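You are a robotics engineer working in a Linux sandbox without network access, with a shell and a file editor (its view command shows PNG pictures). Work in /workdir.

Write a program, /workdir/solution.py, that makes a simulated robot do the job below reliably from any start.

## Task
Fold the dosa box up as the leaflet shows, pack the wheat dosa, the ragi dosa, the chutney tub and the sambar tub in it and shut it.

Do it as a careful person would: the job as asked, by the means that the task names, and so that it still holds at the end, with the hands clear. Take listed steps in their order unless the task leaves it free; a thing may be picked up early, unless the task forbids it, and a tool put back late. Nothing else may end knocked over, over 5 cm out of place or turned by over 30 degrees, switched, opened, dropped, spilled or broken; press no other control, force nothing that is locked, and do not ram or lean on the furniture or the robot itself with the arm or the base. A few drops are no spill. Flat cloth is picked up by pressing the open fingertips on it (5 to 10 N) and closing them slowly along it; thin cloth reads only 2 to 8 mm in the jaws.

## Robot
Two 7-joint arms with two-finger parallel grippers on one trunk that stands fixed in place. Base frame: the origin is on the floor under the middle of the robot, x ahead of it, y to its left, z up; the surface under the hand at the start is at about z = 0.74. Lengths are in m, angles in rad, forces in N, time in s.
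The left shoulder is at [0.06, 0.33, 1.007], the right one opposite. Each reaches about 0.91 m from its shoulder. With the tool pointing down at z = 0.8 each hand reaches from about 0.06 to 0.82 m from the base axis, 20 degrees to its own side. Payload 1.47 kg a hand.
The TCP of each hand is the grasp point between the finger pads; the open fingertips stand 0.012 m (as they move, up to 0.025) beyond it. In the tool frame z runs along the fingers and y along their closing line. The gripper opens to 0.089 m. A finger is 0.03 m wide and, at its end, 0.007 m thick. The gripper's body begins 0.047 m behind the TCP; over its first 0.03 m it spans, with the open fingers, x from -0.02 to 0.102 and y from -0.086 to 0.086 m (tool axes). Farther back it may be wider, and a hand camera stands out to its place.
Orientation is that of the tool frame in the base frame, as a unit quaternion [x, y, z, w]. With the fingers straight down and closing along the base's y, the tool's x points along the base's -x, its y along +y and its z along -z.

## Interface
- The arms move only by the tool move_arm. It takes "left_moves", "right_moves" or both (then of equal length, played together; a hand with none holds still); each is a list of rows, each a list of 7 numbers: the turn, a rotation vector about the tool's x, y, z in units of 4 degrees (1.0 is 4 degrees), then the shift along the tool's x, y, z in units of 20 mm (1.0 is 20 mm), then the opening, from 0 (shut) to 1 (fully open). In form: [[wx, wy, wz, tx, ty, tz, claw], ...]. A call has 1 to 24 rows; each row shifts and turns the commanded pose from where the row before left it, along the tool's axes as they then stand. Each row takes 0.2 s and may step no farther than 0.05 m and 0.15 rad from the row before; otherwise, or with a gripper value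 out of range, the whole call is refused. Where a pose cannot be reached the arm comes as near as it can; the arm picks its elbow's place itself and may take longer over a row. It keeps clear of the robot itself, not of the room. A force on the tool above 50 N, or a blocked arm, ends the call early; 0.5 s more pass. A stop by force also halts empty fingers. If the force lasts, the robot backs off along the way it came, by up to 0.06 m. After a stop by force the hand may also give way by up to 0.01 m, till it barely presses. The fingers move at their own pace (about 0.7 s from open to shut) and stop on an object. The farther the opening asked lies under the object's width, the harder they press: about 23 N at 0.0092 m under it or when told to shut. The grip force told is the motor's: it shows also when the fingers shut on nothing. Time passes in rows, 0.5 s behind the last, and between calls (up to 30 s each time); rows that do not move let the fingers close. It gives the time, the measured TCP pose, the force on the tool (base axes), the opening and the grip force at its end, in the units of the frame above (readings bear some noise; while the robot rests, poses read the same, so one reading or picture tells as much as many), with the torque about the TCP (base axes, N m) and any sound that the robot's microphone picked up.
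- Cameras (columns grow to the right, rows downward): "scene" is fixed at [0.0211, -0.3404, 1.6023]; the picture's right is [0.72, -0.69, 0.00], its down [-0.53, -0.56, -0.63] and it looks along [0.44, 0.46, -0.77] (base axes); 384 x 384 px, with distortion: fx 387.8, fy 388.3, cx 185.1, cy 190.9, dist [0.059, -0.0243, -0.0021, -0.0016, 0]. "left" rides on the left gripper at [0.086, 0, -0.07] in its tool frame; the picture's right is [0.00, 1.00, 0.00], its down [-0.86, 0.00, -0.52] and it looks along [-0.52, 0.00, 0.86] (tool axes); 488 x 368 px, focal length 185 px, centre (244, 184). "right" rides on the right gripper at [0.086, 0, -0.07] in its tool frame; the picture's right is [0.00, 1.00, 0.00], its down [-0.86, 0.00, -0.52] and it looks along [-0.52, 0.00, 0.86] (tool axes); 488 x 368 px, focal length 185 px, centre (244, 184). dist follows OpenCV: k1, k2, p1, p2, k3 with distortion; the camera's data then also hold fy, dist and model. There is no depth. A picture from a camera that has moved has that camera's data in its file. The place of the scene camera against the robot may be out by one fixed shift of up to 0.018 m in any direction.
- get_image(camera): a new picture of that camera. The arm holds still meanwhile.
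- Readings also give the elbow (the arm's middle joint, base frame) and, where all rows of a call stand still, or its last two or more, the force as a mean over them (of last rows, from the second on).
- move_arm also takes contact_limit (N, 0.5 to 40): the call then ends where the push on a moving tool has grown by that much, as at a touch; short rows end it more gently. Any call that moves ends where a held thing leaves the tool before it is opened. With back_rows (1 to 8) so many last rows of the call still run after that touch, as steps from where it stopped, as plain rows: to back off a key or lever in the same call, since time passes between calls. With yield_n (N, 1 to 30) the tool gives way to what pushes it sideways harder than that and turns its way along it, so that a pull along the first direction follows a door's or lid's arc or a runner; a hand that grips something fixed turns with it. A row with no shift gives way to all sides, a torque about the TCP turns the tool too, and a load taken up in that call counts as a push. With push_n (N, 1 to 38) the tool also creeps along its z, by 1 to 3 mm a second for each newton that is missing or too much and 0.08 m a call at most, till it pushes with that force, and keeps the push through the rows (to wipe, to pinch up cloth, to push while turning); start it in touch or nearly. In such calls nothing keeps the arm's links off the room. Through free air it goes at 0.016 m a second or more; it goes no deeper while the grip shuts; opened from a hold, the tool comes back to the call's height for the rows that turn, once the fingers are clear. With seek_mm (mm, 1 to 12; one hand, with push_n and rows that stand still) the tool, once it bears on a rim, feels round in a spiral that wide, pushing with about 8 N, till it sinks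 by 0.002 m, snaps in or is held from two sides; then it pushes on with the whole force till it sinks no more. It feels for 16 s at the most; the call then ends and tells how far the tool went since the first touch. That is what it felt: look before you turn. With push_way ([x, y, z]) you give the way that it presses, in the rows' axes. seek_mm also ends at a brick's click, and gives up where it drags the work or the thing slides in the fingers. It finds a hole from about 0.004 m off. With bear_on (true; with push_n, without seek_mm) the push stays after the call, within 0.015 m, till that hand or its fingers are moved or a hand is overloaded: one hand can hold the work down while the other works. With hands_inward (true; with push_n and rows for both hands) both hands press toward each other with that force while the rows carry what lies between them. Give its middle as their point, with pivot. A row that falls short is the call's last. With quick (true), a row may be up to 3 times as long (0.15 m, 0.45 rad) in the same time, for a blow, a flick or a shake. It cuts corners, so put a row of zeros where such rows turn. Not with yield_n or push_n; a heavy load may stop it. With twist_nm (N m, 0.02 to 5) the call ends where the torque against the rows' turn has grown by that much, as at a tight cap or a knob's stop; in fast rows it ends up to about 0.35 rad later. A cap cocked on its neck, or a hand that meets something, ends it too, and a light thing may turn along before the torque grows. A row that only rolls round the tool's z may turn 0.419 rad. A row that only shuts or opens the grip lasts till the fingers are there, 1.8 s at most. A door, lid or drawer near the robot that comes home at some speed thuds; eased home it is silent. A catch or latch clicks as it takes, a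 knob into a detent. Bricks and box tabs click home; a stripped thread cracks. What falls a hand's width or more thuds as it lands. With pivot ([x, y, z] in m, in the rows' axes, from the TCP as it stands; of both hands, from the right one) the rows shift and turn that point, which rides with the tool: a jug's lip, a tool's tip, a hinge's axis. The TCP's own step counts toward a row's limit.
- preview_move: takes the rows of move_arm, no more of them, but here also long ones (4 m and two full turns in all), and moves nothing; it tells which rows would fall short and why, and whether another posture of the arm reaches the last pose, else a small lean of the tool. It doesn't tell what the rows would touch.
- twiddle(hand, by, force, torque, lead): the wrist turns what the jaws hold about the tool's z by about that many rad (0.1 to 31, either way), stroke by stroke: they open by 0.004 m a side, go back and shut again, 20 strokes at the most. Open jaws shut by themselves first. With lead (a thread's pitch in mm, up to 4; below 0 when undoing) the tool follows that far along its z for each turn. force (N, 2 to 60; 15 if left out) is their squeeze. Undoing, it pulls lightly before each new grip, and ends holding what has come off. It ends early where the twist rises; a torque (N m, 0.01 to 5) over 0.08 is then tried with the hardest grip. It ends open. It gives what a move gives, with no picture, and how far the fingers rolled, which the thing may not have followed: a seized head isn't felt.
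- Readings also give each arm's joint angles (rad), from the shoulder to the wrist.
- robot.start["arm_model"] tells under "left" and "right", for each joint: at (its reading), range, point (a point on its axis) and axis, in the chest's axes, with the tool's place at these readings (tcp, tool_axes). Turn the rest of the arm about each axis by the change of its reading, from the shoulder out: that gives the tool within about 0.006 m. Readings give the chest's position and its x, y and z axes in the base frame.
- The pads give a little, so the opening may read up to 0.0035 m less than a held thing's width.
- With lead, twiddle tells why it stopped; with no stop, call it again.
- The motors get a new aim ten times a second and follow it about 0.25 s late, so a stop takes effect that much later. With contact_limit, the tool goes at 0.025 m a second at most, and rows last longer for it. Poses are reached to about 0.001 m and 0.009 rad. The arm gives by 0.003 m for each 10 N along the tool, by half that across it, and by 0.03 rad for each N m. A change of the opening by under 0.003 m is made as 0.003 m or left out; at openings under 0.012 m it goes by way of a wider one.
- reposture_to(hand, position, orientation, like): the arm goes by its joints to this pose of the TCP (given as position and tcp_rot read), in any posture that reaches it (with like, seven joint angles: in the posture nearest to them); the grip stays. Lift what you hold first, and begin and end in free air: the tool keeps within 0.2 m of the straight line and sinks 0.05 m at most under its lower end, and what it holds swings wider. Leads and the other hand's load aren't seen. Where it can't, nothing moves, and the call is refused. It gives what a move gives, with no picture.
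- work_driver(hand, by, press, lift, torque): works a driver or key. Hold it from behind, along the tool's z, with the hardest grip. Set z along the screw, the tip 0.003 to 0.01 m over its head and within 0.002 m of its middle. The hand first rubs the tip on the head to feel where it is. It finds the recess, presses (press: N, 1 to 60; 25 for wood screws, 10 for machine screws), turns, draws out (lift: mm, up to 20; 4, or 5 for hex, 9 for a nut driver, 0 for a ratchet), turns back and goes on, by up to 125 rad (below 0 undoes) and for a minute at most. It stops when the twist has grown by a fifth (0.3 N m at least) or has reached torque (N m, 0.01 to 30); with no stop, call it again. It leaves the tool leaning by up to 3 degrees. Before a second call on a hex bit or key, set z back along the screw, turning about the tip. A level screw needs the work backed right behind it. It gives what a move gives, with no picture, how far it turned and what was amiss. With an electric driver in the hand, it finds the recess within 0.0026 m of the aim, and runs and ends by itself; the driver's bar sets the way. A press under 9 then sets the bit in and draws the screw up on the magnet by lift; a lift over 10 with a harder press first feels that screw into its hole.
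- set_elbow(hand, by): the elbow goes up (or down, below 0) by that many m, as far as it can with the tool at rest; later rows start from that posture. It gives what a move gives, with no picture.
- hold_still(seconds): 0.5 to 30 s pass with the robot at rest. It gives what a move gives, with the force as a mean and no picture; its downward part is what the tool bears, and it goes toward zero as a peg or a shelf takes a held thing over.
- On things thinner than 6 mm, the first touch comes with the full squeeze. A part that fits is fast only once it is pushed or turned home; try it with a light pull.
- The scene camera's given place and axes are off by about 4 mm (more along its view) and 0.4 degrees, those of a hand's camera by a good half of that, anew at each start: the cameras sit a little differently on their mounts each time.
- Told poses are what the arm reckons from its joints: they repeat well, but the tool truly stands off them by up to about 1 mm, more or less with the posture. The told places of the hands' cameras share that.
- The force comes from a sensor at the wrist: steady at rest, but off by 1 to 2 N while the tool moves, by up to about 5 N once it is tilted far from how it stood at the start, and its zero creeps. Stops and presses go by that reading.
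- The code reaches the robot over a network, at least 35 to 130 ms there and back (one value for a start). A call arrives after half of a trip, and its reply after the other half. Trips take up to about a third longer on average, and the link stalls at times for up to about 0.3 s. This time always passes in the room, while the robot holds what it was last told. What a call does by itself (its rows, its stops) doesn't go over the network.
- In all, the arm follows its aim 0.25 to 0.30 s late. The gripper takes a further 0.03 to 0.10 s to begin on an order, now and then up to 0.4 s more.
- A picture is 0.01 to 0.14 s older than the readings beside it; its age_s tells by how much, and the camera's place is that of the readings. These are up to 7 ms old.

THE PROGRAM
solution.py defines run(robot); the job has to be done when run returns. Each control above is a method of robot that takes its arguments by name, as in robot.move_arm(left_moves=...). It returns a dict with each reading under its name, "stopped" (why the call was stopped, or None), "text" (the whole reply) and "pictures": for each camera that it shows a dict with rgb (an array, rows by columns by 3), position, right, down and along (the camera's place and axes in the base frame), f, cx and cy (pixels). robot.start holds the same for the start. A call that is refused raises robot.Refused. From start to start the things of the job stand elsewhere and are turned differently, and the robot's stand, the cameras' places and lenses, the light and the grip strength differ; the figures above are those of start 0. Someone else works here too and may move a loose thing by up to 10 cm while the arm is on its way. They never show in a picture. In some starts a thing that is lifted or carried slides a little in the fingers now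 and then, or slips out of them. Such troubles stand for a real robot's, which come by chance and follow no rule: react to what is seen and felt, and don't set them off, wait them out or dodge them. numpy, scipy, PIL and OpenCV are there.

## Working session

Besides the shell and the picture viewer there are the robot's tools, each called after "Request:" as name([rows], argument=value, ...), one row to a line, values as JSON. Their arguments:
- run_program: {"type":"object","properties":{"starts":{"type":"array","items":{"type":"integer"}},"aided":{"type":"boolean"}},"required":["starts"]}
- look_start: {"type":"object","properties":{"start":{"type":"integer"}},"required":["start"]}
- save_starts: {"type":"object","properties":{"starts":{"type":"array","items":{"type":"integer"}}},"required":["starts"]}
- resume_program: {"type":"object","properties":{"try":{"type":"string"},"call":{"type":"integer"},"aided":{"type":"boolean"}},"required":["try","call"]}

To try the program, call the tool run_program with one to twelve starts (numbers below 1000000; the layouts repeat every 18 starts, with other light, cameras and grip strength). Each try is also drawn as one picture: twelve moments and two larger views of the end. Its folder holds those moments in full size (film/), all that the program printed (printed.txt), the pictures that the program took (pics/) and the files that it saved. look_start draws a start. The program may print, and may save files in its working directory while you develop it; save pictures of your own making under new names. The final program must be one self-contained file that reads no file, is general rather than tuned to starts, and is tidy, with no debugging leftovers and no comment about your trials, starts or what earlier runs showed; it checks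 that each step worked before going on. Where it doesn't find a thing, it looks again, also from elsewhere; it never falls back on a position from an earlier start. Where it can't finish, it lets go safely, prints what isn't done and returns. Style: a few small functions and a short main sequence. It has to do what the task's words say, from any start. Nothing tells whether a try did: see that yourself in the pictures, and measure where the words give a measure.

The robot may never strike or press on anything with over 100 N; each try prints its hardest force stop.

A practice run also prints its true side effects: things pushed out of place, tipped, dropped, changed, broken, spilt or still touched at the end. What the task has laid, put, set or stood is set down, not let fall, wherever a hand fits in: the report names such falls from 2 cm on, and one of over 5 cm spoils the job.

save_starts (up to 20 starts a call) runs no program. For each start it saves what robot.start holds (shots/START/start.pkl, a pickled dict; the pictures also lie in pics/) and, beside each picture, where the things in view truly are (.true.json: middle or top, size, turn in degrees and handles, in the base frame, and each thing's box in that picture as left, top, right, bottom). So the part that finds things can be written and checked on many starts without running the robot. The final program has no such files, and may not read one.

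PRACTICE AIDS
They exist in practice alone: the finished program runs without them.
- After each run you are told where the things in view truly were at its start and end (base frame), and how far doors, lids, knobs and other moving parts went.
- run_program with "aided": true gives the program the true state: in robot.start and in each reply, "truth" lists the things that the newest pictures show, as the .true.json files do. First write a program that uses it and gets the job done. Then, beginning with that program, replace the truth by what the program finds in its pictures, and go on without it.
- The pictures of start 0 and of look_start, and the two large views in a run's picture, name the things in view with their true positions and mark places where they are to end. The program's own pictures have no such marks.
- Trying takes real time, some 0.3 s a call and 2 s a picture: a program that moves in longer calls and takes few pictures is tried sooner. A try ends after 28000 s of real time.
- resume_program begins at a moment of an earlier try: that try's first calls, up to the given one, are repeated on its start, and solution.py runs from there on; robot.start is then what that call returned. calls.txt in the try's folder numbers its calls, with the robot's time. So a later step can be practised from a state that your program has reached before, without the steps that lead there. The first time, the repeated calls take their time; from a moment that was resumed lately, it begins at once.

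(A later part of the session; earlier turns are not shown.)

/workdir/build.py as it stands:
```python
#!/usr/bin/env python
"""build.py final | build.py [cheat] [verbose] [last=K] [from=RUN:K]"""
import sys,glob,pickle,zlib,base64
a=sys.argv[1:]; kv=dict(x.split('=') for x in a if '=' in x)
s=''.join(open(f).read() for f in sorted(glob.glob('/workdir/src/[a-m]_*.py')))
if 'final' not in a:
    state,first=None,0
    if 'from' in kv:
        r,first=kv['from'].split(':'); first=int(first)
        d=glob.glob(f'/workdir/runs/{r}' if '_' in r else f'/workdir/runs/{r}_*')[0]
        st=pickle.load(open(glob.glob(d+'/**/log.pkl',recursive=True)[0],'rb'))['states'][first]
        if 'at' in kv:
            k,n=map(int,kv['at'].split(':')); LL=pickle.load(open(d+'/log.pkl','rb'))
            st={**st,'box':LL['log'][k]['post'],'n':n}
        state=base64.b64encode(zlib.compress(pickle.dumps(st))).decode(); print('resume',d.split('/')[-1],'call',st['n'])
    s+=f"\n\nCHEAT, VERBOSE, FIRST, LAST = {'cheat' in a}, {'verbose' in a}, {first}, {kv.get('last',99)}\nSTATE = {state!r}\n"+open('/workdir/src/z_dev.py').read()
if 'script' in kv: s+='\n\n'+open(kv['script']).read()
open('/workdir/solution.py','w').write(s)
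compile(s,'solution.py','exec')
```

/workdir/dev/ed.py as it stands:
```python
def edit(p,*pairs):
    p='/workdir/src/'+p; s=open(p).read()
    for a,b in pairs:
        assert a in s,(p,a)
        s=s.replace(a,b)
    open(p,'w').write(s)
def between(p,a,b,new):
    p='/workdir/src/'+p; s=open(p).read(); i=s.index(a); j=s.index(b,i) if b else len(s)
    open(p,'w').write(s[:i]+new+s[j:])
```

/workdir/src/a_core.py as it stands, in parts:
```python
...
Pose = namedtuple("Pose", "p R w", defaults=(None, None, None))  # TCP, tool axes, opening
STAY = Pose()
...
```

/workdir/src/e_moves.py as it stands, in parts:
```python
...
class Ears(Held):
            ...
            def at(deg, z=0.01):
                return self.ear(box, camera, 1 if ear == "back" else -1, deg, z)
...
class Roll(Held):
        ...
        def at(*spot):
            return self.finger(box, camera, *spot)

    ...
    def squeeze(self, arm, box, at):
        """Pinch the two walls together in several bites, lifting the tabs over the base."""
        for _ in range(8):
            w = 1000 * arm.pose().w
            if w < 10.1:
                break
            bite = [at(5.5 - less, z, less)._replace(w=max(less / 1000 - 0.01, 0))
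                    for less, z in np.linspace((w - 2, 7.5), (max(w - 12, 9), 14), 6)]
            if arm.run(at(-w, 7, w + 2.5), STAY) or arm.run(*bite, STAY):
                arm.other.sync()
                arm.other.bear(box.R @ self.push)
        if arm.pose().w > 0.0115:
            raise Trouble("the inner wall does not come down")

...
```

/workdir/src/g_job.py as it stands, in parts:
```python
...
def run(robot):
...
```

```bash
cd /workdir && cp -r src /tmp/src_065 && python - <<'E'
import sys; sys.path.insert(0,'dev')
from ed import *
edit('e_moves.py',
("""            if arm.run(at(-w, 7, w + 2.5), STAY) or arm.run(*bite, STAY):""",
"""            if arm.run(at(-w, 7, w + 2.5), STAY) or arm.run(*bite, STAY, *relax):"""),
("""                    for less, z in np.linspace((w - 2, 7.5), (max(w - 12, 9), 14), 6)]
""","""                    for less, z in np.linspace((w - 2, 7.5), (max(w - 12, 9), 14), 6)]
            relax = [Pose(bite[-1].p - down * Z) for down in (0.002, 0.004, 0.004)]
"""))
E
./build.py last=1 && echo ok
```

```text
ok
```

Request:
run_program(starts=[237,239,243,180,182,199,225,232], aided=true)

```text
start 237: the program ran to its end; ended at 359 s after 178 calls; force stops 0; side effects: none; picture: runs/066_start237/film.png
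truly, at the start (base frame, m): dosa box middle [0.475, 0.211, 0.741], turned -91.0 degrees; wheat dosa middle [0.352, -0.209, 0.765], turned -15.0 degrees; dosa box inside top [0.476, 0.211, 0.743], turned -91.0 degrees; ragi dosa middle [0.374, -0.143, 0.765], turned -20.0 degrees; chutney tub middle [0.359, -0.039, 0.767], turned -18.0 degrees; sambar tub middle [0.445, -0.067, 0.767], turned -18.0 degrees; parts board middle [0.381, -0.12, 0.745], turned -18.0 degrees; dosa box front wall middle [0.364, 0.212, 0.741], turned to -0.0 degrees (shut 90.0, open 0.0); dosa box right side middle [0.473, 0.085, 0.741], turned to 0.0 degrees (shut 90.0, open 0.0); dosa box wall top middle [0.337, 0.212, 0.741], turned to -0.0 degrees (shut 90.0, open 0.0); dosa box right front ear middle [0.361, 0.086, 0.741], turned to -0.0 degrees (shut 90.0, open 0.0); dosa box inner wall middle [0.31, 0.212, 0.741], turned to -0.0 degrees (shut 90.0, open 0.0); dosa box back wall middle [0.585, 0.209, 0.741], turned to -0.0 degrees (shut 90.0, open 0.0); dosa box left side middle [0.476, 0.336, 0.741], turned to 0.0 degrees (shut 90.0, open 0.0); dosa box right back ear middle [0.583, 0.084, 0.741], turned to 0.0 degrees (shut 90.0, open 0.0); dosa box left front ear middle [0.364, 0.337, 0.741], turned to -0.0 degrees (shut 90.0, open 0.0)
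truly, at the end (base frame, m): dosa box middle [0.503, 0.199, 0.741], turned -116.0 degrees; wheat dosa middle [0.352, -0.209, 0.765], turned -15.0 degrees; dosa box inside top [0.505, 0.198, 0.743], turned -116.0 degrees; ragi dosa middle [0.374, -0.143, 0.765], turned -20.0 degrees; chutney tub middle [0.359, -0.039, 0.767], turned -18.0 degrees; sambar tub middle [0.445, -0.067, 0.767], turned -18.0 degrees; dosa box wall top middle [0.428, 0.235, 0.79], turned to 89.8 degrees (shut 90.0, open 0.0); dosa box inner wall middle [0.431, 0.234, 0.766], turned to 89.4 degrees (shut 90.0, open 0.0); dosa box front wall middle [0.425, 0.237, 0.766], turned to 89.4 degrees (shut 90.0, open 0.0); dosa box right back ear middle [0.547, 0.095, 0.766], turned to 87.6 degrees (shut 90.0, open 0.0); dosa box right front ear middle [0.396, 0.17, 0.766], turned to 89.6 degrees (shut 90.0, open 0.0); dosa box right side middle [0.459, 0.107, 0.766], turned to 89.3 degrees (shut 90.0, open 0.0); dosa box left side middle [0.547, 0.291, 0.766], turned to 89.3 degrees (shut 90.0, open 0.0); dosa box back wall middle [0.603, 0.151, 0.741], turned to -0.0 degrees (shut 90.0, open 0.0); dosa box left back ear middle [0.612, 0.23, 0.766], turned to 86.8 degrees (shut 90.0, open 0.0); dosa box lid middle [0.698, 0.105, 0.741], turned to 0.0 degrees (shut 90.0, open 0.0)
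truly, parts that move: dosa box front wall turns from 90 (shut) to 0 (open) degrees: -0 at the start, -0 to 90.6 on the way, 89.4 at the end; dosa box right side turns from 90 (shut) to 0 (open) degrees: 0 at the start, 0 to 147.3 on the way, 89.3 at the end; dosa box wall top turns from 90 (shut) to 0 (open) degrees: -0 at the start, -0 to 97.6 on the way, 89.8 at the end; dosa box right front ear turns from 90 (shut) to 0 (open) degrees: -0 at the start, -30.4 to 148.8 on the way, 89.6 at the end; dosa box inner wall turns from 90 (shut) to 0 (open) degrees: -0 at the start, -0 to 109.6 on the way, 89.4 at the end; dosa box back wall turns from 90 (shut) to 0 (open) degrees: -0 at the start, -0 to -0 on the way, -0 at the end; dosa box left side turns from 90 (shut) to 0 (open) degrees: 0 at the start, 0 to 147.6 on the way, 89.3 at the end; dosa box right back ear turns from 90 (shut) to 0 (open) degrees: 0 at the start, -30.4 to 151.2 on the way, 87.6 at the end
== finished (#178 t359) mounts [array([ 3.1,  0.9,  2.2, -0.2,  0.4, -1.6]), array([ 0.3,  2.3, -1. ,  0.1, -0.6, -2.6])]

start 239: the program ran to its end; ended at 367 s after 181 calls; force stops 0; side effects: none; picture: runs/066_start239/film.png
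truly, at the start (base frame, m): dosa box middle [0.544, 0.163, 0.741], turned -84.0 degrees; wheat dosa middle [0.429, -0.054, 0.765], turned -171.0 degrees; dosa box inside top [0.545, 0.163, 0.743], turned -84.0 degrees; ragi dosa middle [0.435, -0.124, 0.765], turned -176.0 degrees; chutney tub middle [0.489, -0.213, 0.767], turned -174.0 degrees; sambar tub middle [0.4, -0.221, 0.767], turned -174.0 degrees; parts board middle [0.438, -0.147, 0.745], turned -174.0 degrees; dosa box front wall middle [0.434, 0.151, 0.741], turned to -0.0 degrees (shut 90.0, open 0.0); dosa box wall top middle [0.406, 0.148, 0.741], turned to -0.0 degrees (shut 90.0, open 0.0); dosa box right front ear middle [0.445, 0.026, 0.741], turned to -0.0 degrees (shut 90.0, open 0.0); dosa box inner wall middle [0.38, 0.146, 0.741], turned to -0.0 degrees (shut 90.0, open 0.0); dosa box right side middle [0.557, 0.038, 0.741], turned to 0.0 degrees (shut 90.0, open 0.0); dosa box left front ear middle [0.419, 0.276, 0.741], turned to -0.0 degrees (shut 90.0, open 0.0); dosa box left side middle [0.531, 0.288, 0.741], turned to 0.0 degrees (shut 90.0, open 0.0); dosa box back wall middle [0.654, 0.174, 0.741], turned to -0.0 degrees (shut 90.0, open 0.0); dosa box right back ear middle [0.666, 0.049, 0.741], turned to 0.0 degrees (shut 90.0, open 0.0)
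truly, at the end (base frame, m): dosa box middle [0.516, 0.159, 0.741], turned -114.0 degrees; wheat dosa middle [0.429, -0.054, 0.765], turned -171.0 degrees; dosa box inside top [0.517, 0.158, 0.743], turned -114.0 degrees; ragi dosa middle [0.435, -0.124, 0.765], turned -176.0 degrees; chutney tub middle [0.489, -0.213, 0.767], turned -174.0 degrees; sambar tub middle [0.4, -0.221, 0.767], turned -174.0 degrees; dosa box wall top middle [0.439, 0.192, 0.79], turned to 89.6 degrees (shut 90.0, open 0.0); dosa box inner wall middle [0.443, 0.19, 0.766], turned to 89.5 degrees (shut 90.0, open 0.0); dosa box front wall middle [0.436, 0.193, 0.766], turned to 89.4 degrees (shut 90.0, open 0.0); dosa box right back ear middle [0.564, 0.056, 0.766], turned to 86.6 degrees (shut 90.0, open 0.0); dosa box right side middle [0.475, 0.065, 0.766], turned to 89.3 degrees (shut 90.0, open 0.0); dosa box left side middle [0.557, 0.252, 0.766], turned to 89.2 degrees (shut 90.0, open 0.0); dosa box back wall middle [0.617, 0.114, 0.741], turned to -0.0 degrees (shut 90.0, open 0.0); dosa box left back ear middle [0.623, 0.193, 0.766], turned to 86.9 degrees (shut 90.0, open 0.0); dosa box lid middle [0.714, 0.072, 0.741], turned to 0.0 degrees (shut 90.0, open 0.0); dosa box right lid wing middle [0.671, -0.035, 0.742], turned to 0.0 degrees (shut 90.0, open 0.0)
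truly, parts that move: dosa box front wall turns from 90 (shut) to 0 (open) degrees: -0 at the start, -0 to 90.6 on the way, 89.4 at the end; dosa box wall top turns from 90 (shut) to 0 (open) degrees: -0 at the start, -0 to 97.5 on the way, 89.6 at the end; dosa box right front ear turns from 90 (shut) to 0 (open) degrees: -0 at the start, -34.3 to 144.5 on the way, 89.6 at the end; dosa box inner wall turns from 90 (shut) to 0 (open) degrees: -0 at the start, -0 to 109.2 on the way, 89.5 at the end; dosa box right side turns from 90 (shut) to 0 (open) degrees: 0 at the start, 0 to 148.2 on the way, 89.3 at the end; dosa box left front ear turns from 90 (shut) to 0 (open) degrees: -0 at the start, -31.2 to 145.6 on the way, 89.6 at the end; dosa box left side turns from 90 (shut) to 0 (open) degrees: 0 at the start, 0 to 147.5 on the way, 89.2 at the end; dosa box back wall turns from 90 (shut) to 0 (open) degrees: -0 at the start, -0 to -0 on the way, -0 at the end
== finished (#181 t367) mounts [array([-0.5,  2.5, -0.1, -0.9,  1.1, -3.3]), array([ 1.7,  2. , -5.4,  0.1,  1.4,  2.5])]

start 243: the program ran to its end; ended at 359 s after 176 calls; force stops 0; side effects: none; picture: runs/066_start243/film.png
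truly, at the start (base frame, m): dosa box middle [0.432, 0.204, 0.741], turned -92.0 degrees; wheat dosa middle [0.488, -0.228, 0.765], turned 17.0 degrees; dosa box inside top [0.434, 0.204, 0.743], turned -92.0 degrees; ragi dosa middle [0.472, -0.16, 0.765], turned 12.0 degrees; chutney tub middle [0.406, -0.08, 0.767], turned 14.0 degrees; sambar tub middle [0.493, -0.058, 0.767], turned 14.0 degrees; dosa box back wall middle [0.543, 0.2, 0.741], turned to -0.0 degrees (shut 90.0, open 0.0); dosa box left side middle [0.436, 0.329, 0.741], turned to 0.0 degrees (shut 90.0, open 0.0); dosa box right side middle [0.428, 0.078, 0.741], turned to 0.0 degrees (shut 90.0, open 0.0); dosa box front wall middle [0.321, 0.207, 0.741], turned to -0.0 degrees (shut 90.0, open 0.0); dosa box left back ear middle [0.546, 0.325, 0.741], turned to 0.0 degrees (shut 90.0, open 0.0); dosa box right back ear middle [0.538, 0.075, 0.741], turned to 0.0 degrees (shut 90.0, open 0.0); dosa box wall top middle [0.294, 0.208, 0.741], turned to -0.0 degrees (shut 90.0, open 0.0); dosa box left front ear middle [0.324, 0.333, 0.741], turned to -0.0 degrees (shut 90.0, open 0.0); dosa box right front ear middle [0.315, 0.082, 0.741], turned to -0.0 degrees (shut 90.0, open 0.0); dosa box inner wall middle [0.267, 0.209, 0.741], turned to -0.0 degrees (shut 90.0, open 0.0)
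truly, at the end (base frame, m): dosa box middle [0.495, 0.199, 0.741], turned -117.0 degrees; wheat dosa middle [0.488, -0.228, 0.765], turned 17.0 degrees; dosa box inside top [0.497, 0.198, 0.743], turned -117.0 degrees; ragi dosa middle [0.472, -0.16, 0.765], turned 12.0 degrees; chutney tub middle [0.406, -0.08, 0.767], turned 14.0 degrees; sambar tub middle [0.493, -0.058, 0.767], turned 14.0 degrees; dosa box wall top middle [0.421, 0.237, 0.79], turned to 89.8 degrees (shut 90.0, open 0.0); dosa box inner wall middle [0.424, 0.235, 0.766], turned to 89.4 degrees (shut 90.0, open 0.0); dosa box front wall middle [0.418, 0.239, 0.766], turned to 89.4 degrees (shut 90.0, open 0.0); dosa box right front ear middle [0.388, 0.173, 0.766], turned to 89.6 degrees (shut 90.0, open 0.0); dosa box right back ear middle [0.537, 0.093, 0.766], turned to 84.9 degrees (shut 90.0, open 0.0); dosa box right side middle [0.448, 0.108, 0.766], turned to 89.3 degrees (shut 90.0, open 0.0); dosa box left side middle [0.542, 0.289, 0.766], turned to 89.3 degrees (shut 90.0, open 0.0); dosa box back wall middle [0.593, 0.148, 0.742], turned to 0.0 degrees (shut 90.0, open 0.0); dosa box left back ear middle [0.606, 0.225, 0.766], turned to 83.5 degrees (shut 90.0, open 0.0); dosa box lid middle [0.687, 0.099, 0.742], turned to -0.0 degrees (shut 90.0, open 0.0)
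truly, parts that move: dosa box back wall turns from 90 (shut) to 0 (open) degrees: -0 at the start, -0 to 0.1 on the way, 0 at the end; dosa box left side turns from 90 (shut) to 0 (open) degrees: 0 at the start, 0 to 147.4 on the way, 89.3 at the end; dosa box right side turns from 90 (shut) to 0 (open) degrees: 0 at the start, 0 to 147.2 on the way, 89.3 at the end; dosa box front wall turns from 90 (shut) to 0 (open) degrees: -0 at the start, -0 to 90.6 on the way, 89.4 at the end; dosa box left back ear turns from 90 (shut) to 0 (open) degrees: 0 at the start, -31.1 to 145.8 on the way, 83.5 at the end; dosa box right back ear turns from 90 (shut) to 0 (open) degrees: 0 at the start, -30 to 146.4 on the way, 84.9 at the end; dosa box wall top turns from 90 (shut) to 0 (open) degrees: -0 at the start, -0 to 97 on the way, 89.8 at the end; dosa box left front ear turns from 90 (shut) to 0 (open) degrees: -0 at the start, -31.2 to 149 on the way, 89.6 at the end
== finished (#176 t359) mounts [array([ 0.7, -1.9, -1.4, -2. , -2.5, -3.9]), array([ 0.1,  2. ,  7.2,  0.2,  3.4, -1.9])]

start 180: the program ran to its end; ended at 358 s after 178 calls; force stops 0; side effects: none; picture: runs/066_start180/film.png
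truly, at the start (base frame, m): dosa box middle [0.447, 0.21, 0.741], turned -105.0 degrees; wheat dosa middle [0.412, -0.051, 0.765], turned -161.0 degrees; dosa box inside top [0.448, 0.209, 0.743], turned -105.0 degrees; ragi dosa middle [0.431, -0.118, 0.765], turned -166.0 degrees; chutney tub middle [0.501, -0.195, 0.767], turned -164.0 degrees; sambar tub middle [0.414, -0.221, 0.767], turned -164.0 degrees; parts board middle [0.438, -0.141, 0.745], turned -164.0 degrees; dosa box right side middle [0.414, 0.088, 0.741], turned to 0.0 degrees (shut 90.0, open 0.0); dosa box right back ear middle [0.521, 0.06, 0.741], turned to 0.0 degrees (shut 90.0, open 0.0); dosa box back wall middle [0.554, 0.181, 0.741], turned to -0.0 degrees (shut 90.0, open 0.0); dosa box right front ear middle [0.306, 0.118, 0.741], turned to -0.0 degrees (shut 90.0, open 0.0); dosa box front wall middle [0.34, 0.238, 0.741], turned to -0.0 degrees (shut 90.0, open 0.0); dosa box wall top middle [0.313, 0.245, 0.741], turned to -0.0 degrees (shut 90.0, open 0.0); dosa box inner wall middle [0.287, 0.252, 0.741], turned to -0.0 degrees (shut 90.0, open 0.0); dosa box left side middle [0.479, 0.331, 0.741], turned to 0.0 degrees (shut 90.0, open 0.0); dosa box right lid wing middle [0.629, 0.041, 0.741], turned to 0.0 degrees (shut 90.0, open 0.0)
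truly, at the end (base frame, m): dosa box middle [0.496, 0.189, 0.741], turned -120.0 degrees; wheat dosa middle [0.412, -0.051, 0.765], turned -161.0 degrees; dosa box inside top [0.497, 0.188, 0.743], turned -120.0 degrees; ragi dosa middle [0.431, -0.118, 0.765], turned -166.0 degrees; chutney tub middle [0.501, -0.195, 0.767], turned -164.0 degrees; sambar tub middle [0.414, -0.221, 0.767], turned -164.0 degrees; dosa box wall top middle [0.423, 0.23, 0.79], turned to 89.9 degrees (shut 90.0, open 0.0); dosa box inner wall middle [0.426, 0.228, 0.766], turned to 89.3 degrees (shut 90.0, open 0.0); dosa box front wall middle [0.42, 0.232, 0.766], turned to 89.4 degrees (shut 90.0, open 0.0); dosa box right front ear middle [0.387, 0.167, 0.766], turned to 89.6 degrees (shut 90.0, open 0.0); dosa box right back ear middle [0.534, 0.081, 0.766], turned to 82.0 degrees (shut 90.0, open 0.0); dosa box right side middle [0.445, 0.101, 0.766], turned to 89.4 degrees (shut 90.0, open 0.0); dosa box left side middle [0.546, 0.278, 0.766], turned to 89.3 degrees (shut 90.0, open 0.0); dosa box back wall middle [0.592, 0.135, 0.742], turned to 0.0 degrees (shut 90.0, open 0.0); dosa box left back ear middle [0.607, 0.212, 0.766], turned to 83.8 degrees (shut 90.0, open 0.0); dosa box lid middle [0.684, 0.082, 0.742], turned to -0.0 degrees (shut 90.0, open 0.0)
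truly, parts that move: dosa box right side turns from 90 (shut) to 0 (open) degrees: 0 at the start, 0 to 147.9 on the way, 89.4 at the end; dosa box right back ear turns from 90 (shut) to 0 (open) degrees: 0 at the start, -33.3 to 143.7 on the way, 82 at the end; dosa box back wall turns from 90 (shut) to 0 (open) degrees: -0 at the start, -0.1 to -0 on the way, 0 at the end; dosa box right front ear turns from 90 (shut) to 0 (open) degrees: -0 at the start, -33.3 to 144.2 on the way, 89.6 at the end; dosa box front wall turns from 90 (shut) to 0 (open) degrees: -0 at the start, -0 to 90.6 on the way, 89.4 at the end; dosa box wall top turns from 90 (shut) to 0 (open) degrees: -0 at the start, -0 to 97.6 on the way, 89.9 at the end; dosa box inner wall turns from 90 (shut) to 0 (open) degrees: -0 at the start, -0 to 108.4 on the way, 89.3 at the end; dosa box left side turns from 90 (shut) to 0 (open) degrees: 0 at the start, 0 to 147.9 on the way, 89.3 at the end
== finished (#178 t358) mounts [array([ 2.8,  0.5, -5.5, -0.3,  0.1, -2.2]), array([ 3. ,  0.7, -1.4,  0.7,  4.9,  0.9])]

start 182: the program ran to its end; ended at 361 s after 182 calls; force stops 0; side effects: none; picture: runs/066_start182/film.png
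truly, at the start (base frame, m): dosa box middle [0.449, 0.196, 0.741], turned -123.0 degrees; wheat dosa middle [0.581, -0.2, 0.765], turned 70.0 degrees; dosa box inside top [0.45, 0.196, 0.743], turned -123.0 degrees; ragi dosa middle [0.517, -0.173, 0.765], turned 65.0 degrees; chutney tub middle [0.413, -0.179, 0.767], turned 67.0 degrees; sambar tub middle [0.447, -0.096, 0.767], turned 67.0 degrees; dosa box back wall middle [0.542, 0.136, 0.741], turned to -0.0 degrees (shut 90.0, open 0.0); dosa box left side middle [0.517, 0.302, 0.741], turned to 0.0 degrees (shut 90.0, open 0.0); dosa box left back ear middle [0.61, 0.242, 0.741], turned to 0.0 degrees (shut 90.0, open 0.0); parts board middle [0.495, -0.164, 0.745], turned 67.0 degrees; dosa box front wall middle [0.356, 0.257, 0.741], turned to -0.0 degrees (shut 90.0, open 0.0); dosa box right side middle [0.381, 0.091, 0.741], turned to 0.0 degrees (shut 90.0, open 0.0); dosa box right back ear middle [0.474, 0.031, 0.741], turned to 0.0 degrees (shut 90.0, open 0.0); dosa box wall top middle [0.333, 0.271, 0.741], turned to -0.0 degrees (shut 90.0, open 0.0); dosa box left front ear middle [0.423, 0.363, 0.741], turned to -0.0 degrees (shut 90.0, open 0.0); dosa box lid middle [0.631, 0.079, 0.741], turned to 0.0 degrees (shut 90.0, open 0.0)
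truly, at the end (base frame, m): dosa box middle [0.483, 0.188, 0.741], turned -126.0 degrees; wheat dosa middle [0.581, -0.2, 0.765], turned 70.0 degrees; dosa box inside top [0.485, 0.187, 0.743], turned -126.0 degrees; ragi dosa middle [0.517, -0.173, 0.765], turned 65.0 degrees; chutney tub middle [0.413, -0.179, 0.767], turned 67.0 degrees; sambar tub middle [0.447, -0.096, 0.767], turned 67.0 degrees; dosa box wall top middle [0.416, 0.237, 0.79], turned to 89.1 degrees (shut 90.0, open 0.0); dosa box inner wall middle [0.419, 0.234, 0.766], turned to 90.1 degrees (shut 90.0, open 0.0); dosa box front wall middle [0.413, 0.239, 0.766], turned to 89.4 degrees (shut 90.0, open 0.0); dosa box right back ear middle [0.509, 0.076, 0.766], turned to 84.0 degrees (shut 90.0, open 0.0); dosa box right front ear middle [0.373, 0.178, 0.766], turned to 89.6 degrees (shut 90.0, open 0.0); dosa box right side middle [0.424, 0.105, 0.766], turned to 89.2 degrees (shut 90.0, open 0.0); dosa box left side middle [0.543, 0.27, 0.766], turned to 89.2 degrees (shut 90.0, open 0.0); dosa box back wall middle [0.573, 0.123, 0.741], turned to -0.0 degrees (shut 90.0, open 0.0); dosa box left back ear middle [0.596, 0.198, 0.766], turned to 86.6 degrees (shut 90.0, open 0.0); dosa box lid middle [0.659, 0.061, 0.741], turned to 0.0 degrees (shut 90.0, open 0.0)
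truly, parts that move: dosa box back wall turns from 90 (shut) to 0 (open) degrees: -0 at the start, -0 to 0.1 on the way, -0 at the end; dosa box left side turns from 90 (shut) to 0 (open) degrees: 0 at the start, 0 to 146.7 on the way, 89.2 at the end; dosa box left back ear turns from 90 (shut) to 0 (open) degrees: 0 at the start, -27.9 to 150.8 on the way, 86.6 at the end; dosa box front wall turns from 90 (shut) to 0 (open) degrees: -0 at the start, -0 to 90.6 on the way, 89.4 at the end; dosa box right side turns from 90 (shut) to 0 (open) degrees: 0 at the start, 0 to 146.7 on the way, 89.2 at the end; dosa box right back ear turns from 90 (shut) to 0 (open) degrees: 0 at the start, -27.9 to 145.2 on the way, 84 at the end; dosa box wall top turns from 90 (shut) to 0 (open) degrees: -0 at the start, -0 to 97.3 on the way, 89.1 at the end; dosa box left front ear turns from 90 (shut) to 0 (open) degrees: -0 at the start, -27.9 to 143.1 on the way, 89.6 at the end
== finished (#182 t361) mounts [array([-1.2,  1.8,  0.4,  4. , -0.4,  1.8]), array([ 0.4,  1.2,  0.8,  0.3, -3.3,  1.2])]

start 199: the program ran to its end; ended at 395 s after 195 calls; force stops 0; side effects: none; picture: runs/066_start199/film.png
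truly, at the start (base frame, m): dosa box middle [0.571, 0.182, 0.741], turned 8.0 degrees; wheat dosa middle [0.756, -0.179, 0.765], turned 103.0 degrees; dosa box inside top [0.571, 0.184, 0.743], turned 8.0 degrees; ragi dosa middle [0.688, -0.191, 0.765], turned 98.0 degrees; chutney tub middle [0.603, -0.252, 0.767], turned 100.0 degrees; sambar tub middle [0.587, -0.164, 0.767], turned 100.0 degrees; dosa box left side middle [0.447, 0.165, 0.741], turned to 0.0 degrees (shut 90.0, open 0.0); dosa box left back ear middle [0.432, 0.274, 0.741], turned to 0.0 degrees (shut 90.0, open 0.0); dosa box back wall middle [0.556, 0.292, 0.741], turned to -0.0 degrees (shut 90.0, open 0.0); dosa box left front ear middle [0.463, 0.053, 0.741], turned to -0.0 degrees (shut 90.0, open 0.0); dosa box left lid wing middle [0.426, 0.383, 0.741], turned to 0.0 degrees (shut 90.0, open 0.0); dosa box front wall middle [0.587, 0.072, 0.741], turned to -0.0 degrees (shut 90.0, open 0.0); dosa box lid middle [0.541, 0.396, 0.741], turned to 0.0 degrees (shut 90.0, open 0.0); dosa box wall top middle [0.59, 0.045, 0.741], turned to -0.0 degrees (shut 90.0, open 0.0); dosa box inner wall middle [0.594, 0.019, 0.741], turned to -0.0 degrees (shut 90.0, open 0.0); dosa box right side middle [0.696, 0.2, 0.741], turned to 0.0 degrees (shut 90.0, open 0.0)
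truly, at the end (base frame, m): dosa box middle [0.531, 0.117, 0.741], turned -20.0 degrees; wheat dosa middle [0.756, -0.179, 0.765], turned 103.0 degrees; dosa box inside top [0.531, 0.119, 0.743], turned -20.0 degrees; ragi dosa middle [0.688, -0.191, 0.765], turned 98.0 degrees; chutney tub middle [0.603, -0.252, 0.767], turned 100.0 degrees; sambar tub middle [0.587, -0.164, 0.767], turned 100.0 degrees; dosa box wall top middle [0.503, 0.038, 0.79], turned to 90.1 degrees (shut 90.0, open 0.0); dosa box inner wall middle [0.504, 0.042, 0.766], turned to 89.1 degrees (shut 90.0, open 0.0); dosa box front wall middle [0.502, 0.035, 0.766], turned to 89.4 degrees (shut 90.0, open 0.0); dosa box left back ear middle [0.489, 0.224, 0.766], turned to 81.5 degrees (shut 90.0, open 0.0); dosa box right back ear middle [0.631, 0.174, 0.766], turned to 81.9 degrees (shut 90.0, open 0.0); dosa box back wall middle [0.568, 0.222, 0.741], turned to 0.0 degrees (shut 90.0, open 0.0); dosa box right side middle [0.627, 0.083, 0.766], turned to 89.3 degrees (shut 90.0, open 0.0); dosa box left side middle [0.435, 0.151, 0.766], turned to 89.8 degrees (shut 90.0, open 0.0); dosa box lid middle [0.603, 0.321, 0.741], turned to -0.0 degrees (shut 90.0, open 0.0); dosa box left lid wing middle [0.495, 0.363, 0.742], turned to 0.1 degrees (shut 90.0, open 0.0)
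truly, parts that move: dosa box left side turns from 90 (shut) to 0 (open) degrees: 0 at the start, 0 to 148.2 on the way, 89.8 at the end; dosa box left back ear turns from 90 (shut) to 0 (open) degrees: 0 at the start, -34.3 to 141.7 on the way, 81.5 at the end; dosa box back wall turns from 90 (shut) to 0 (open) degrees: -0 at the start, -0.1 to 0.4 on the way, 0 at the end; dosa box left front ear turns from 90 (shut) to 0 (open) degrees: -0 at the start, -34.4 to 144.9 on the way, 89.6 at the end; dosa box left lid wing turns from 90 (shut) to 0 (open) degrees: 0 at the start, 0 to 0.2 on the way, 0.1 at the end; dosa box front wall turns from 90 (shut) to 0 (open) degrees: -0 at the start, -0 to 90.7 on the way, 89.4 at the end; dosa box lid turns from 90 (shut) to 0 (open) degrees: 0 at the start, 0 to 0 on the way, -0 at the end; dosa box wall top turns from 90 (shut) to 0 (open) degrees: -0 at the start, -0 to 97.9 on the way, 90.1 at the end
== finished (#195 t395) mounts [array([-2. , -0.5,  2.6, -1.1, -1.1, -1.9]), array([ 0.8, -0.2,  6.7,  1.7, -3.3, -1.2])]

start 225: the program ran to its end; ended at 361 s after 178 calls; force stops 0; side effects: none; picture: runs/066_start225/film.png
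truly, at the start (base frame, m): dosa box middle [0.432, 0.204, 0.741], turned -92.0 degrees; wheat dosa middle [0.488, -0.228, 0.765], turned 17.0 degrees; dosa box inside top [0.434, 0.203, 0.743], turned -92.0 degrees; ragi dosa middle [0.472, -0.16, 0.765], turned 12.0 degrees; chutney tub middle [0.406, -0.08, 0.767], turned 14.0 degrees; sambar tub middle [0.493, -0.058, 0.767], turned 14.0 degrees; dosa box front wall middle [0.321, 0.207, 0.741], turned to -0.0 degrees (shut 90.0, open 0.0); dosa box right side middle [0.428, 0.078, 0.741], turned to 0.0 degrees (shut 90.0, open 0.0); dosa box back wall middle [0.543, 0.2, 0.741], turned to -0.0 degrees (shut 90.0, open 0.0); dosa box wall top middle [0.294, 0.208, 0.741], turned to -0.0 degrees (shut 90.0, open 0.0); dosa box left side middle [0.436, 0.329, 0.741], turned to 0.0 degrees (shut 90.0, open 0.0); dosa box inner wall middle [0.267, 0.209, 0.741], turned to -0.0 degrees (shut 90.0, open 0.0); dosa box right front ear middle [0.315, 0.082, 0.741], turned to -0.0 degrees (shut 90.0, open 0.0); dosa box left front ear middle [0.324, 0.333, 0.741], turned to -0.0 degrees (shut 90.0, open 0.0); dosa box right back ear middle [0.538, 0.074, 0.741], turned to 0.0 degrees (shut 90.0, open 0.0); dosa box left back ear middle [0.546, 0.325, 0.741], turned to 0.0 degrees (shut 90.0, open 0.0)
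truly, at the end (base frame, m): dosa box middle [0.493, 0.197, 0.741], turned -118.0 degrees; wheat dosa middle [0.488, -0.228, 0.765], turned 17.0 degrees; dosa box inside top [0.495, 0.196, 0.743], turned -118.0 degrees; ragi dosa middle [0.472, -0.16, 0.765], turned 12.0 degrees; chutney tub middle [0.406, -0.08, 0.767], turned 14.0 degrees; sambar tub middle [0.493, -0.058, 0.767], turned 14.0 degrees; dosa box wall top middle [0.42, 0.237, 0.79], turned to 89.8 degrees (shut 90.0, open 0.0); dosa box inner wall middle [0.423, 0.235, 0.766], turned to 89.4 degrees (shut 90.0, open 0.0); dosa box front wall middle [0.417, 0.238, 0.766], turned to 89.4 degrees (shut 90.0, open 0.0); dosa box right front ear middle [0.385, 0.173, 0.766], turned to 89.6 degrees (shut 90.0, open 0.0); dosa box right back ear middle [0.533, 0.09, 0.766], turned to 84.2 degrees (shut 90.0, open 0.0); dosa box right side middle [0.445, 0.107, 0.766], turned to 89.3 degrees (shut 90.0, open 0.0); dosa box left side middle [0.542, 0.286, 0.766], turned to 89.3 degrees (shut 90.0, open 0.0); dosa box back wall middle [0.591, 0.144, 0.742], turned to 0.0 degrees (shut 90.0, open 0.0); dosa box left back ear middle [0.605, 0.222, 0.766], turned to 83.3 degrees (shut 90.0, open 0.0); dosa box lid middle [0.684, 0.094, 0.742], turned to -0.0 degrees (shut 90.0, open 0.0)
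truly, parts that move: dosa box front wall turns from 90 (shut) to 0 (open) degrees: -0 at the start, -0 to 90.6 on the way, 89.4 at the end; dosa box right side turns from 90 (shut) to 0 (open) degrees: 0 at the start, 0 to 148.8 on the way, 89.3 at the end; dosa box back wall turns from 90 (shut) to 0 (open) degrees: -0 at the start, -0 to -0 on the way, 0 at the end; dosa box wall top turns from 90 (shut) to 0 (open) degrees: -0 at the start, -0 to 98 on the way, 89.8 at the end; dosa box left side turns from 90 (shut) to 0 (open) degrees: 0 at the start, 0 to 146.9 on the way, 89.3 at the end; dosa box inner wall turns from 90 (shut) to 0 (open) degrees: -0 at the start, -0 to 109.6 on the way, 89.4 at the end; dosa box right front ear turns from 90 (shut) to 0 (open) degrees: -0 at the start, -37.4 to 145.2 on the way, 89.6 at the end; dosa box left front ear turns from 90 (shut) to 0 (open) degrees: -0 at the start, -28.7 to 148.8 on the way, 89.6 at the end
== finished (#178 t361) mounts [array([ 1.8,  0.3, -3.9, -1.1,  1. ,  1.4]), array([ 0.4,  4.6, -3.4,  0.7, -1.6, -2.3])]

start 232: the program ran to its end; ended at 357 s after 177 calls; force stops 0; side effects: none; picture: runs/066_start232/film.png
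truly, at the start (base frame, m): dosa box middle [0.444, 0.145, 0.741], turned -106.0 degrees; wheat dosa middle [0.355, -0.196, 0.765], turned -114.0 degrees; dosa box inside top [0.445, 0.144, 0.743], turned -106.0 degrees; ragi dosa middle [0.417, -0.228, 0.765], turned -119.0 degrees; chutney tub middle [0.521, -0.231, 0.767], turned -117.0 degrees; sambar tub middle [0.479, -0.311, 0.767], turned -117.0 degrees; parts board middle [0.438, -0.239, 0.745], turned -117.0 degrees; dosa box right side middle [0.409, 0.024, 0.741], turned to 0.0 degrees (shut 90.0, open 0.0); dosa box back wall middle [0.55, 0.114, 0.741], turned to -0.0 degrees (shut 90.0, open 0.0); dosa box right back ear middle [0.515, -0.006, 0.741], turned to 0.0 degrees (shut 90.0, open 0.0); dosa box front wall middle [0.337, 0.175, 0.741], turned to -0.0 degrees (shut 90.0, open 0.0); dosa box right front ear middle [0.301, 0.055, 0.741], turned to -0.0 degrees (shut 90.0, open 0.0); dosa box wall top middle [0.311, 0.183, 0.741], turned to -0.0 degrees (shut 90.0, open 0.0); dosa box left side middle [0.478, 0.266, 0.741], turned to 0.0 degrees (shut 90.0, open 0.0); dosa box lid middle [0.652, 0.085, 0.741], turned to 0.0 degrees (shut 90.0, open 0.0); dosa box right lid wing middle [0.623, -0.027, 0.741], turned to 0.0 degrees (shut 90.0, open 0.0)
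truly, at the end (base frame, m): dosa box middle [0.495, 0.138, 0.741], turned -119.0 degrees; wheat dosa middle [0.355, -0.196, 0.765], turned -114.0 degrees; dosa box inside top [0.497, 0.137, 0.743], turned -119.0 degrees; ragi dosa middle [0.417, -0.228, 0.765], turned -119.0 degrees; chutney tub middle [0.521, -0.231, 0.767], turned -117.0 degrees; sambar tub middle [0.479, -0.311, 0.767], turned -117.0 degrees; dosa box wall top middle [0.422, 0.178, 0.79], turned to 89.1 degrees (shut 90.0, open 0.0); dosa box inner wall middle [0.425, 0.176, 0.766], turned to 90.0 degrees (shut 90.0, open 0.0); dosa box front wall middle [0.419, 0.18, 0.766], turned to 89.4 degrees (shut 90.0, open 0.0); dosa box right back ear middle [0.534, 0.031, 0.766], turned to 83.7 degrees (shut 90.0, open 0.0); dosa box right front ear middle [0.387, 0.115, 0.766], turned to 89.6 degrees (shut 90.0, open 0.0); dosa box right side middle [0.446, 0.049, 0.766], turned to 89.2 degrees (shut 90.0, open 0.0); dosa box left side middle [0.544, 0.227, 0.766], turned to 89.2 degrees (shut 90.0, open 0.0); dosa box back wall middle [0.592, 0.084, 0.742], turned to 0.0 degrees (shut 90.0, open 0.0); dosa box left back ear middle [0.605, 0.163, 0.766], turned to 87.6 degrees (shut 90.0, open 0.0); dosa box lid middle [0.684, 0.033, 0.742], turned to -0.0 degrees (shut 90.0, open 0.0)
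truly, parts that move: dosa box right side turns from 90 (shut) to 0 (open) degrees: 0 at the start, 0 to 147.2 on the way, 89.2 at the end; dosa box back wall turns from 90 (shut) to 0 (open) degrees: -0 at the start, -0 to 0.1 on the way, 0 at the end; dosa box right back ear turns from 90 (shut) to 0 (open) degrees: 0 at the start, -29.8 to 145.2 on the way, 83.7 at the end; dosa box front wall turns from 90 (shut) to 0 (open) degrees: -0 at the start, -0 to 90.6 on the way, 89.4 at the end; dosa box right front ear turns from 90 (shut) to 0 (open) degrees: -0 at the start, -29.8 to 142.9 on the way, 89.6 at the end; dosa box wall top turns from 90 (shut) to 0 (open) degrees: -0 at the start, -0 to 97.7 on the way, 89.1 at the end; dosa box left side turns from 90 (shut) to 0 (open) degrees: 0 at the start, 0 to 147.6 on the way, 89.2 at the end; dosa box lid turns from 90 (shut) to 0 (open) degrees: 0 at the start, 0 to 0 on the way, -0 at the end
== finished (#177 t357) mounts [array([-0.8,  1.4, -1.1, -1.8,  0.2, -2.6]), array([ 2. ,  1.7,  5.2,  0.6, -0. ,  5.8])]
```

```bash
cd /workdir && for s in 237 199 182; do echo == $s; sed -n '/> Roll/,$p' runs/066_start$s/log.txt | sed -n '6,26p' | cut -c1-110; done; grep -c "Trying" runs/066_*/log.txt; sed -n '/def squeeze/,/def outcome/p' src/e_moves.py
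```

```text
== 237
  #161 t327 track[21] (0.507 0.203 -25.9) err [0.6 1.2 0.1] fw 47/45 ls 90/87 lfe 89/87 lbe 87/87 rs 85/86 rfe
      #162 l [-179.    -1.    86.5] [ 0.2 -0.2  0.1] w 0.0 g 22.5 o [-0. -0. 33.]
      #163 l [-55.8  -0.8  80.7] [ 1.2 -0.1  4.5] w 0.0 g 22.6 o [-0. -0. 33.]
      #164 l [-73.6  -0.6  38.1] [-5.8 -0.6  7.8] w 30.4 g 5.5 o [ 0.  0. 33.]
      #165 l [-71.5  -0.8  33.9] [-3.3  0.2  5.3] w 34.7 g 3.9 o [ 0.  0. 33.]
      #166 l [-82.9  -0.8  34.7] [-2.7 -1.8 -0.7] w 11.9 g 10.8 o [ 0.  0. 33.]
      #167 l [-81.6  -0.5  32.8] [-2.7  0.9  0.7] w 14.7 g 1.2 o [ 0.  0. 33.]
      #168 l [-85.6  -1.8  32.5] [ 6.2 -1.3 -9.6] w 9.1 g 28.7 o [-0.  0. 33.]
      #169 l [-85.9  -2.   32.7] [-0.  -0.1  0.1] w 39.9 g 0.0 o [-0.  0. 32.]
      #170 l [-83.1  -0.2  93. ] [-0.  -0.2  0. ] w 39.9 g 0.1 o [-0.  0. 33.]
      #171 l [-82.3  -0.1  80.3] [ 0.   0.  -0.4] w 0.0 g 21.8 o [-0.  0. 32.]
   #172 heard: click, click
      #172 l [-81.8  -0.6  76. ] [-0.3 -0.1  0.6] w 0.0 g 20.8 o [-0.  0. 32.]
      #173 l [-80.4  -0.6  74.2] [-8.7 -2.  24.6] w 0.0 g 21.2 o [ 0.  1. 32.]
      #174 l [-82.9   0.3 148.6] [-0.2 -0.2  0. ] w 0.0 g 20.7 o [-0.  0. 32.]
      #175 r [ 38.6 -46.5  61.8] [ 0.1 -0.   0.2] w 0.0 g 22.5 o [-0.  0. -0.]
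      #176 r [ 38.1 -46.2 160.4] [0.  0.  0.4] w 0.0 g 22.9 o [0. 0. 0.]
  #178 t359 track[22] (0.502 0.199 -25.9) err [-0.4 -0.4  0.1] fw 90/89 wt 90/90 iw 90/89 ls 90/89 lfe 90/90 l
== finished (#178 t359) mounts [array([ 3.1,  0.9,  2.2, -0.2,  0.4, -1.6]), array([ 0.3,  2.3, -1. ,  0.1, -0
== 199
  #177 t360 track[24] (0.535 0.116 71.0) err [-0.9 -0.9 -0. ] fw 47/46 ls 88/85 lfe 84/83 lbe 82/82 rs 85/83 r
      #178 r [-179.1   -0.2   87. ] [ 0.5  0.3 -0.3] w 0.0 g 16.5 o [ 1.  2. 34.]
      #179 r [-56.3  -0.   82.7] [ 1.8 -0.4  5.8] w 0.0 g 16.2 o [ 1.  1. 34.]
   #180 stopped in row 21 (right hand): the held thing left the tool; the commanded pose is now the measured o
      #180 r [-72.3  -1.3  53.2] [-0.8  0.8  1.9] w 30.4 g 2.9 o [ 1.  1. 33.]
      #181 r [-72.5  -1.6  37.7] [-0.4  0.3  5.9] w 30.0 g 2.3 o [ 1.  1. 33.]
      #182 r [-71.3  -0.3  33. ] [ 2.2 -0.4  3.4] w 33.2 g 1.4 o [ 1.  1. 33.]
      #183 r [-80.7   0.5  32.7] [ 6.4 -1.1 -3.1] w 15.2 g 12.9 o [-0.  1. 33.]
      #184 r [-81.   -0.3  29.6] [ 0.1  0.  -0.6] w 17.2 g 0.0 o [-1.  0. 32.]
      #185 r [-84.5   1.6  31.7] [ 9.2 -0.6 -6.5] w 9.6 g 20.8 o [-2.  1. 33.]
      #186 r [-84.8   2.1  31.1] [ 0.5 -0.  -0.4] w 40.4 g 0.1 o [-2.  1. 33.]
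      #187 r [-82.8  -0.6  91.6] [ 0.3  0.  -0.2] w 40.4 g 0.1 o [-2.  1. 33.]
      #188 r [-82.6  -1.1  79.4] [ 0.4  0.  -0.4] w 0.0 g 14.7 o [-2.  1. 33.]
   #189 heard: click, click
      #189 r [-82.8  -0.2  76.2] [ 0.5  0.2 -0.4] w 0.0 g 15.8 o [-2.  1. 33.]
      #190 r [-80.7  -0.5  74.4] [-9.6  7.7 25.6] w 0.0 g 15.0 o [-2. -0. 32.]
      #191 r [-82.9  -1.2 143.8] [ 0.6  0.1 -0.4] w 0.0 g 15.3 o [-2.  1. 33.]
      #192 l [57.4  5.4 68.3] [ 0.1  0.1 -0.5] w 0.0 g 17.4 o [ 1.  0. -0.]
      #193 l [ 58.3   4.6 160.6] [-0.   0.6 -0.4] w 0.0 g 17.2 o [ 0.  0. -0.]
  #195 t395 track[25] (0.531 0.116 70.4) err [-0.6 -0.2  0.4] fw 90/89 wt 90/90 iw 90/89 ls 90/90 lfe 90/90 lb
== finished (#195 t395) mounts [array([-2. , -0.5,  2.6, -1.1, -1.1, -1.9]), array([ 0.8, -0.2,  6.7,  1.7, -3
== 182
      #164 r [ 39.3 -41.8  29.9] [ 0.7  1.8 32.6] w 0.0 g 22.1 o [-0. -0. -0.]
  #165 t329 track[21] (0.487 0.190 -36.6) err [0.1 0.6 0.4] fw 47/45 ls 85/83 lfe 82/82 lbe 87/87 rs 87/87 rfe
      #166 l [-177.9    0.    86.9] [0.2 0.  0.4] w 0.0 g 18.4 o [ 1.  2. 33.]
      #167 l [-55.7   0.1  81.1] [1.4 0.8 5.6] w 0.0 g 18.4 o [ 1.  2. 33.]
      #168 l [-72.3   0.6  37.9] [-3.8  0.1  7.1] w 30.4 g 3.9 o [ 1.  1. 33.]
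      #169 l [-71.1  -0.7  30.8] [ 3.6  0.3 -0.1] w 34.7 g 4.8 o [ 1.  1. 33.]
      #170 l [-82.9  -1.3  33.8] [ 0.5 -2.5 -2.6] w 11.5 g 9.4 o [ 0.  0. 34.]
      #171 l [-81.9   0.3  32.1] [-0.   0.2  0.2] w 14.0 g 0.1 o [ 0.  0. 34.]
      #172 l [-85.7  -1.5  32.3] [ 5.6 -2.2 -8.3] w 9.5 g 27.3 o [-1.  0. 32.]
      #173 l [-85.9  -1.8  32.6] [0.1 0.1 0. ] w 40.0 g 0.0 o [-1.  1. 32.]
      #174 l [-83.2  -0.9  94. ] [-0.1  0.  -0.4] w 40.3 g 0.2 o [-1.  0. 32.]
      #175 l [-82.3  -0.2  81.7] [0.2 0.3 0.4] w 0.0 g 21.4 o [-1.  1. 32.]
   #176 heard: click, click
      #176 l [-83.   -0.7  75.8] [-0.2 -0.   0.5] w 0.0 g 21.2 o [-1.  0. 33.]
      #177 l [-81.2  -0.5  74.5] [-8.6 -4.8 24.3] w 0.0 g 21.9 o [-0.  1. 32.]
      #178 l [-83.1  -0.3 148.4] [-0.1 -0.1 -0.3] w 0.0 g 20.9 o [-0.  1. 32.]
      #179 r [ 39.4 -46.8  62.5] [-0.5 -0.8 -0.2] w 0.0 g 22.6 o [0. 0. 0.]
      #180 r [ 40.4 -47.9 158.8] [-0.8 -0.3 -0.1] w 0.0 g 22.8 o [0. 0. 0.]
  #182 t361 track[22] (0.483 0.188 -35.8) err [0.3 0.2 0.2] fw 90/89 wt 90/89 iw 90/90 ls 90/89 lfe 90/90 lbe 
== finished (#182 t361) mounts [array([-1.2,  1.8,  0.4,  4. , -0.4,  1.8]), array([ 0.4,  1.2,  0.8,  0.3, -3
runs/066_start180/log.txt:0
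runs/066_start182/log.txt:0
runs/066_start199/log.txt:0
runs/066_start225/log.txt:0
runs/066_start232/log.txt:0
runs/066_start237/log.txt:0
runs/066_start239/log.txt:0
runs/066_start243/log.txt:0
    def squeeze(self, arm, box, at):
        """Pinch the two walls together in several bites, lifting the tabs over the base."""
        for _ in range(8):
            w = 1000 * arm.pose().w
            if w < 10.1:
                break
            bite = [at(5.5 - less, z, less)._replace(w=max(less / 1000 - 0.01, 0))
                    for less, z in np.linspace((w - 2, 7.5), (max(w - 12, 9), 14), 6)]
            relax = [Pose(bite[-1].p - down * Z) for down in (0.002, 0.004, 0.004)]
            if arm.run(at(-w, 7, w + 2.5), STAY) or arm.run(*bite, STAY, *relax):
                arm.other.sync()
                arm.other.bear(box.R @ self.push)
        if arm.pose().w > 0.0115:
            raise Trouble("the inner wall does not come down")

    def outcome(self, box):
```

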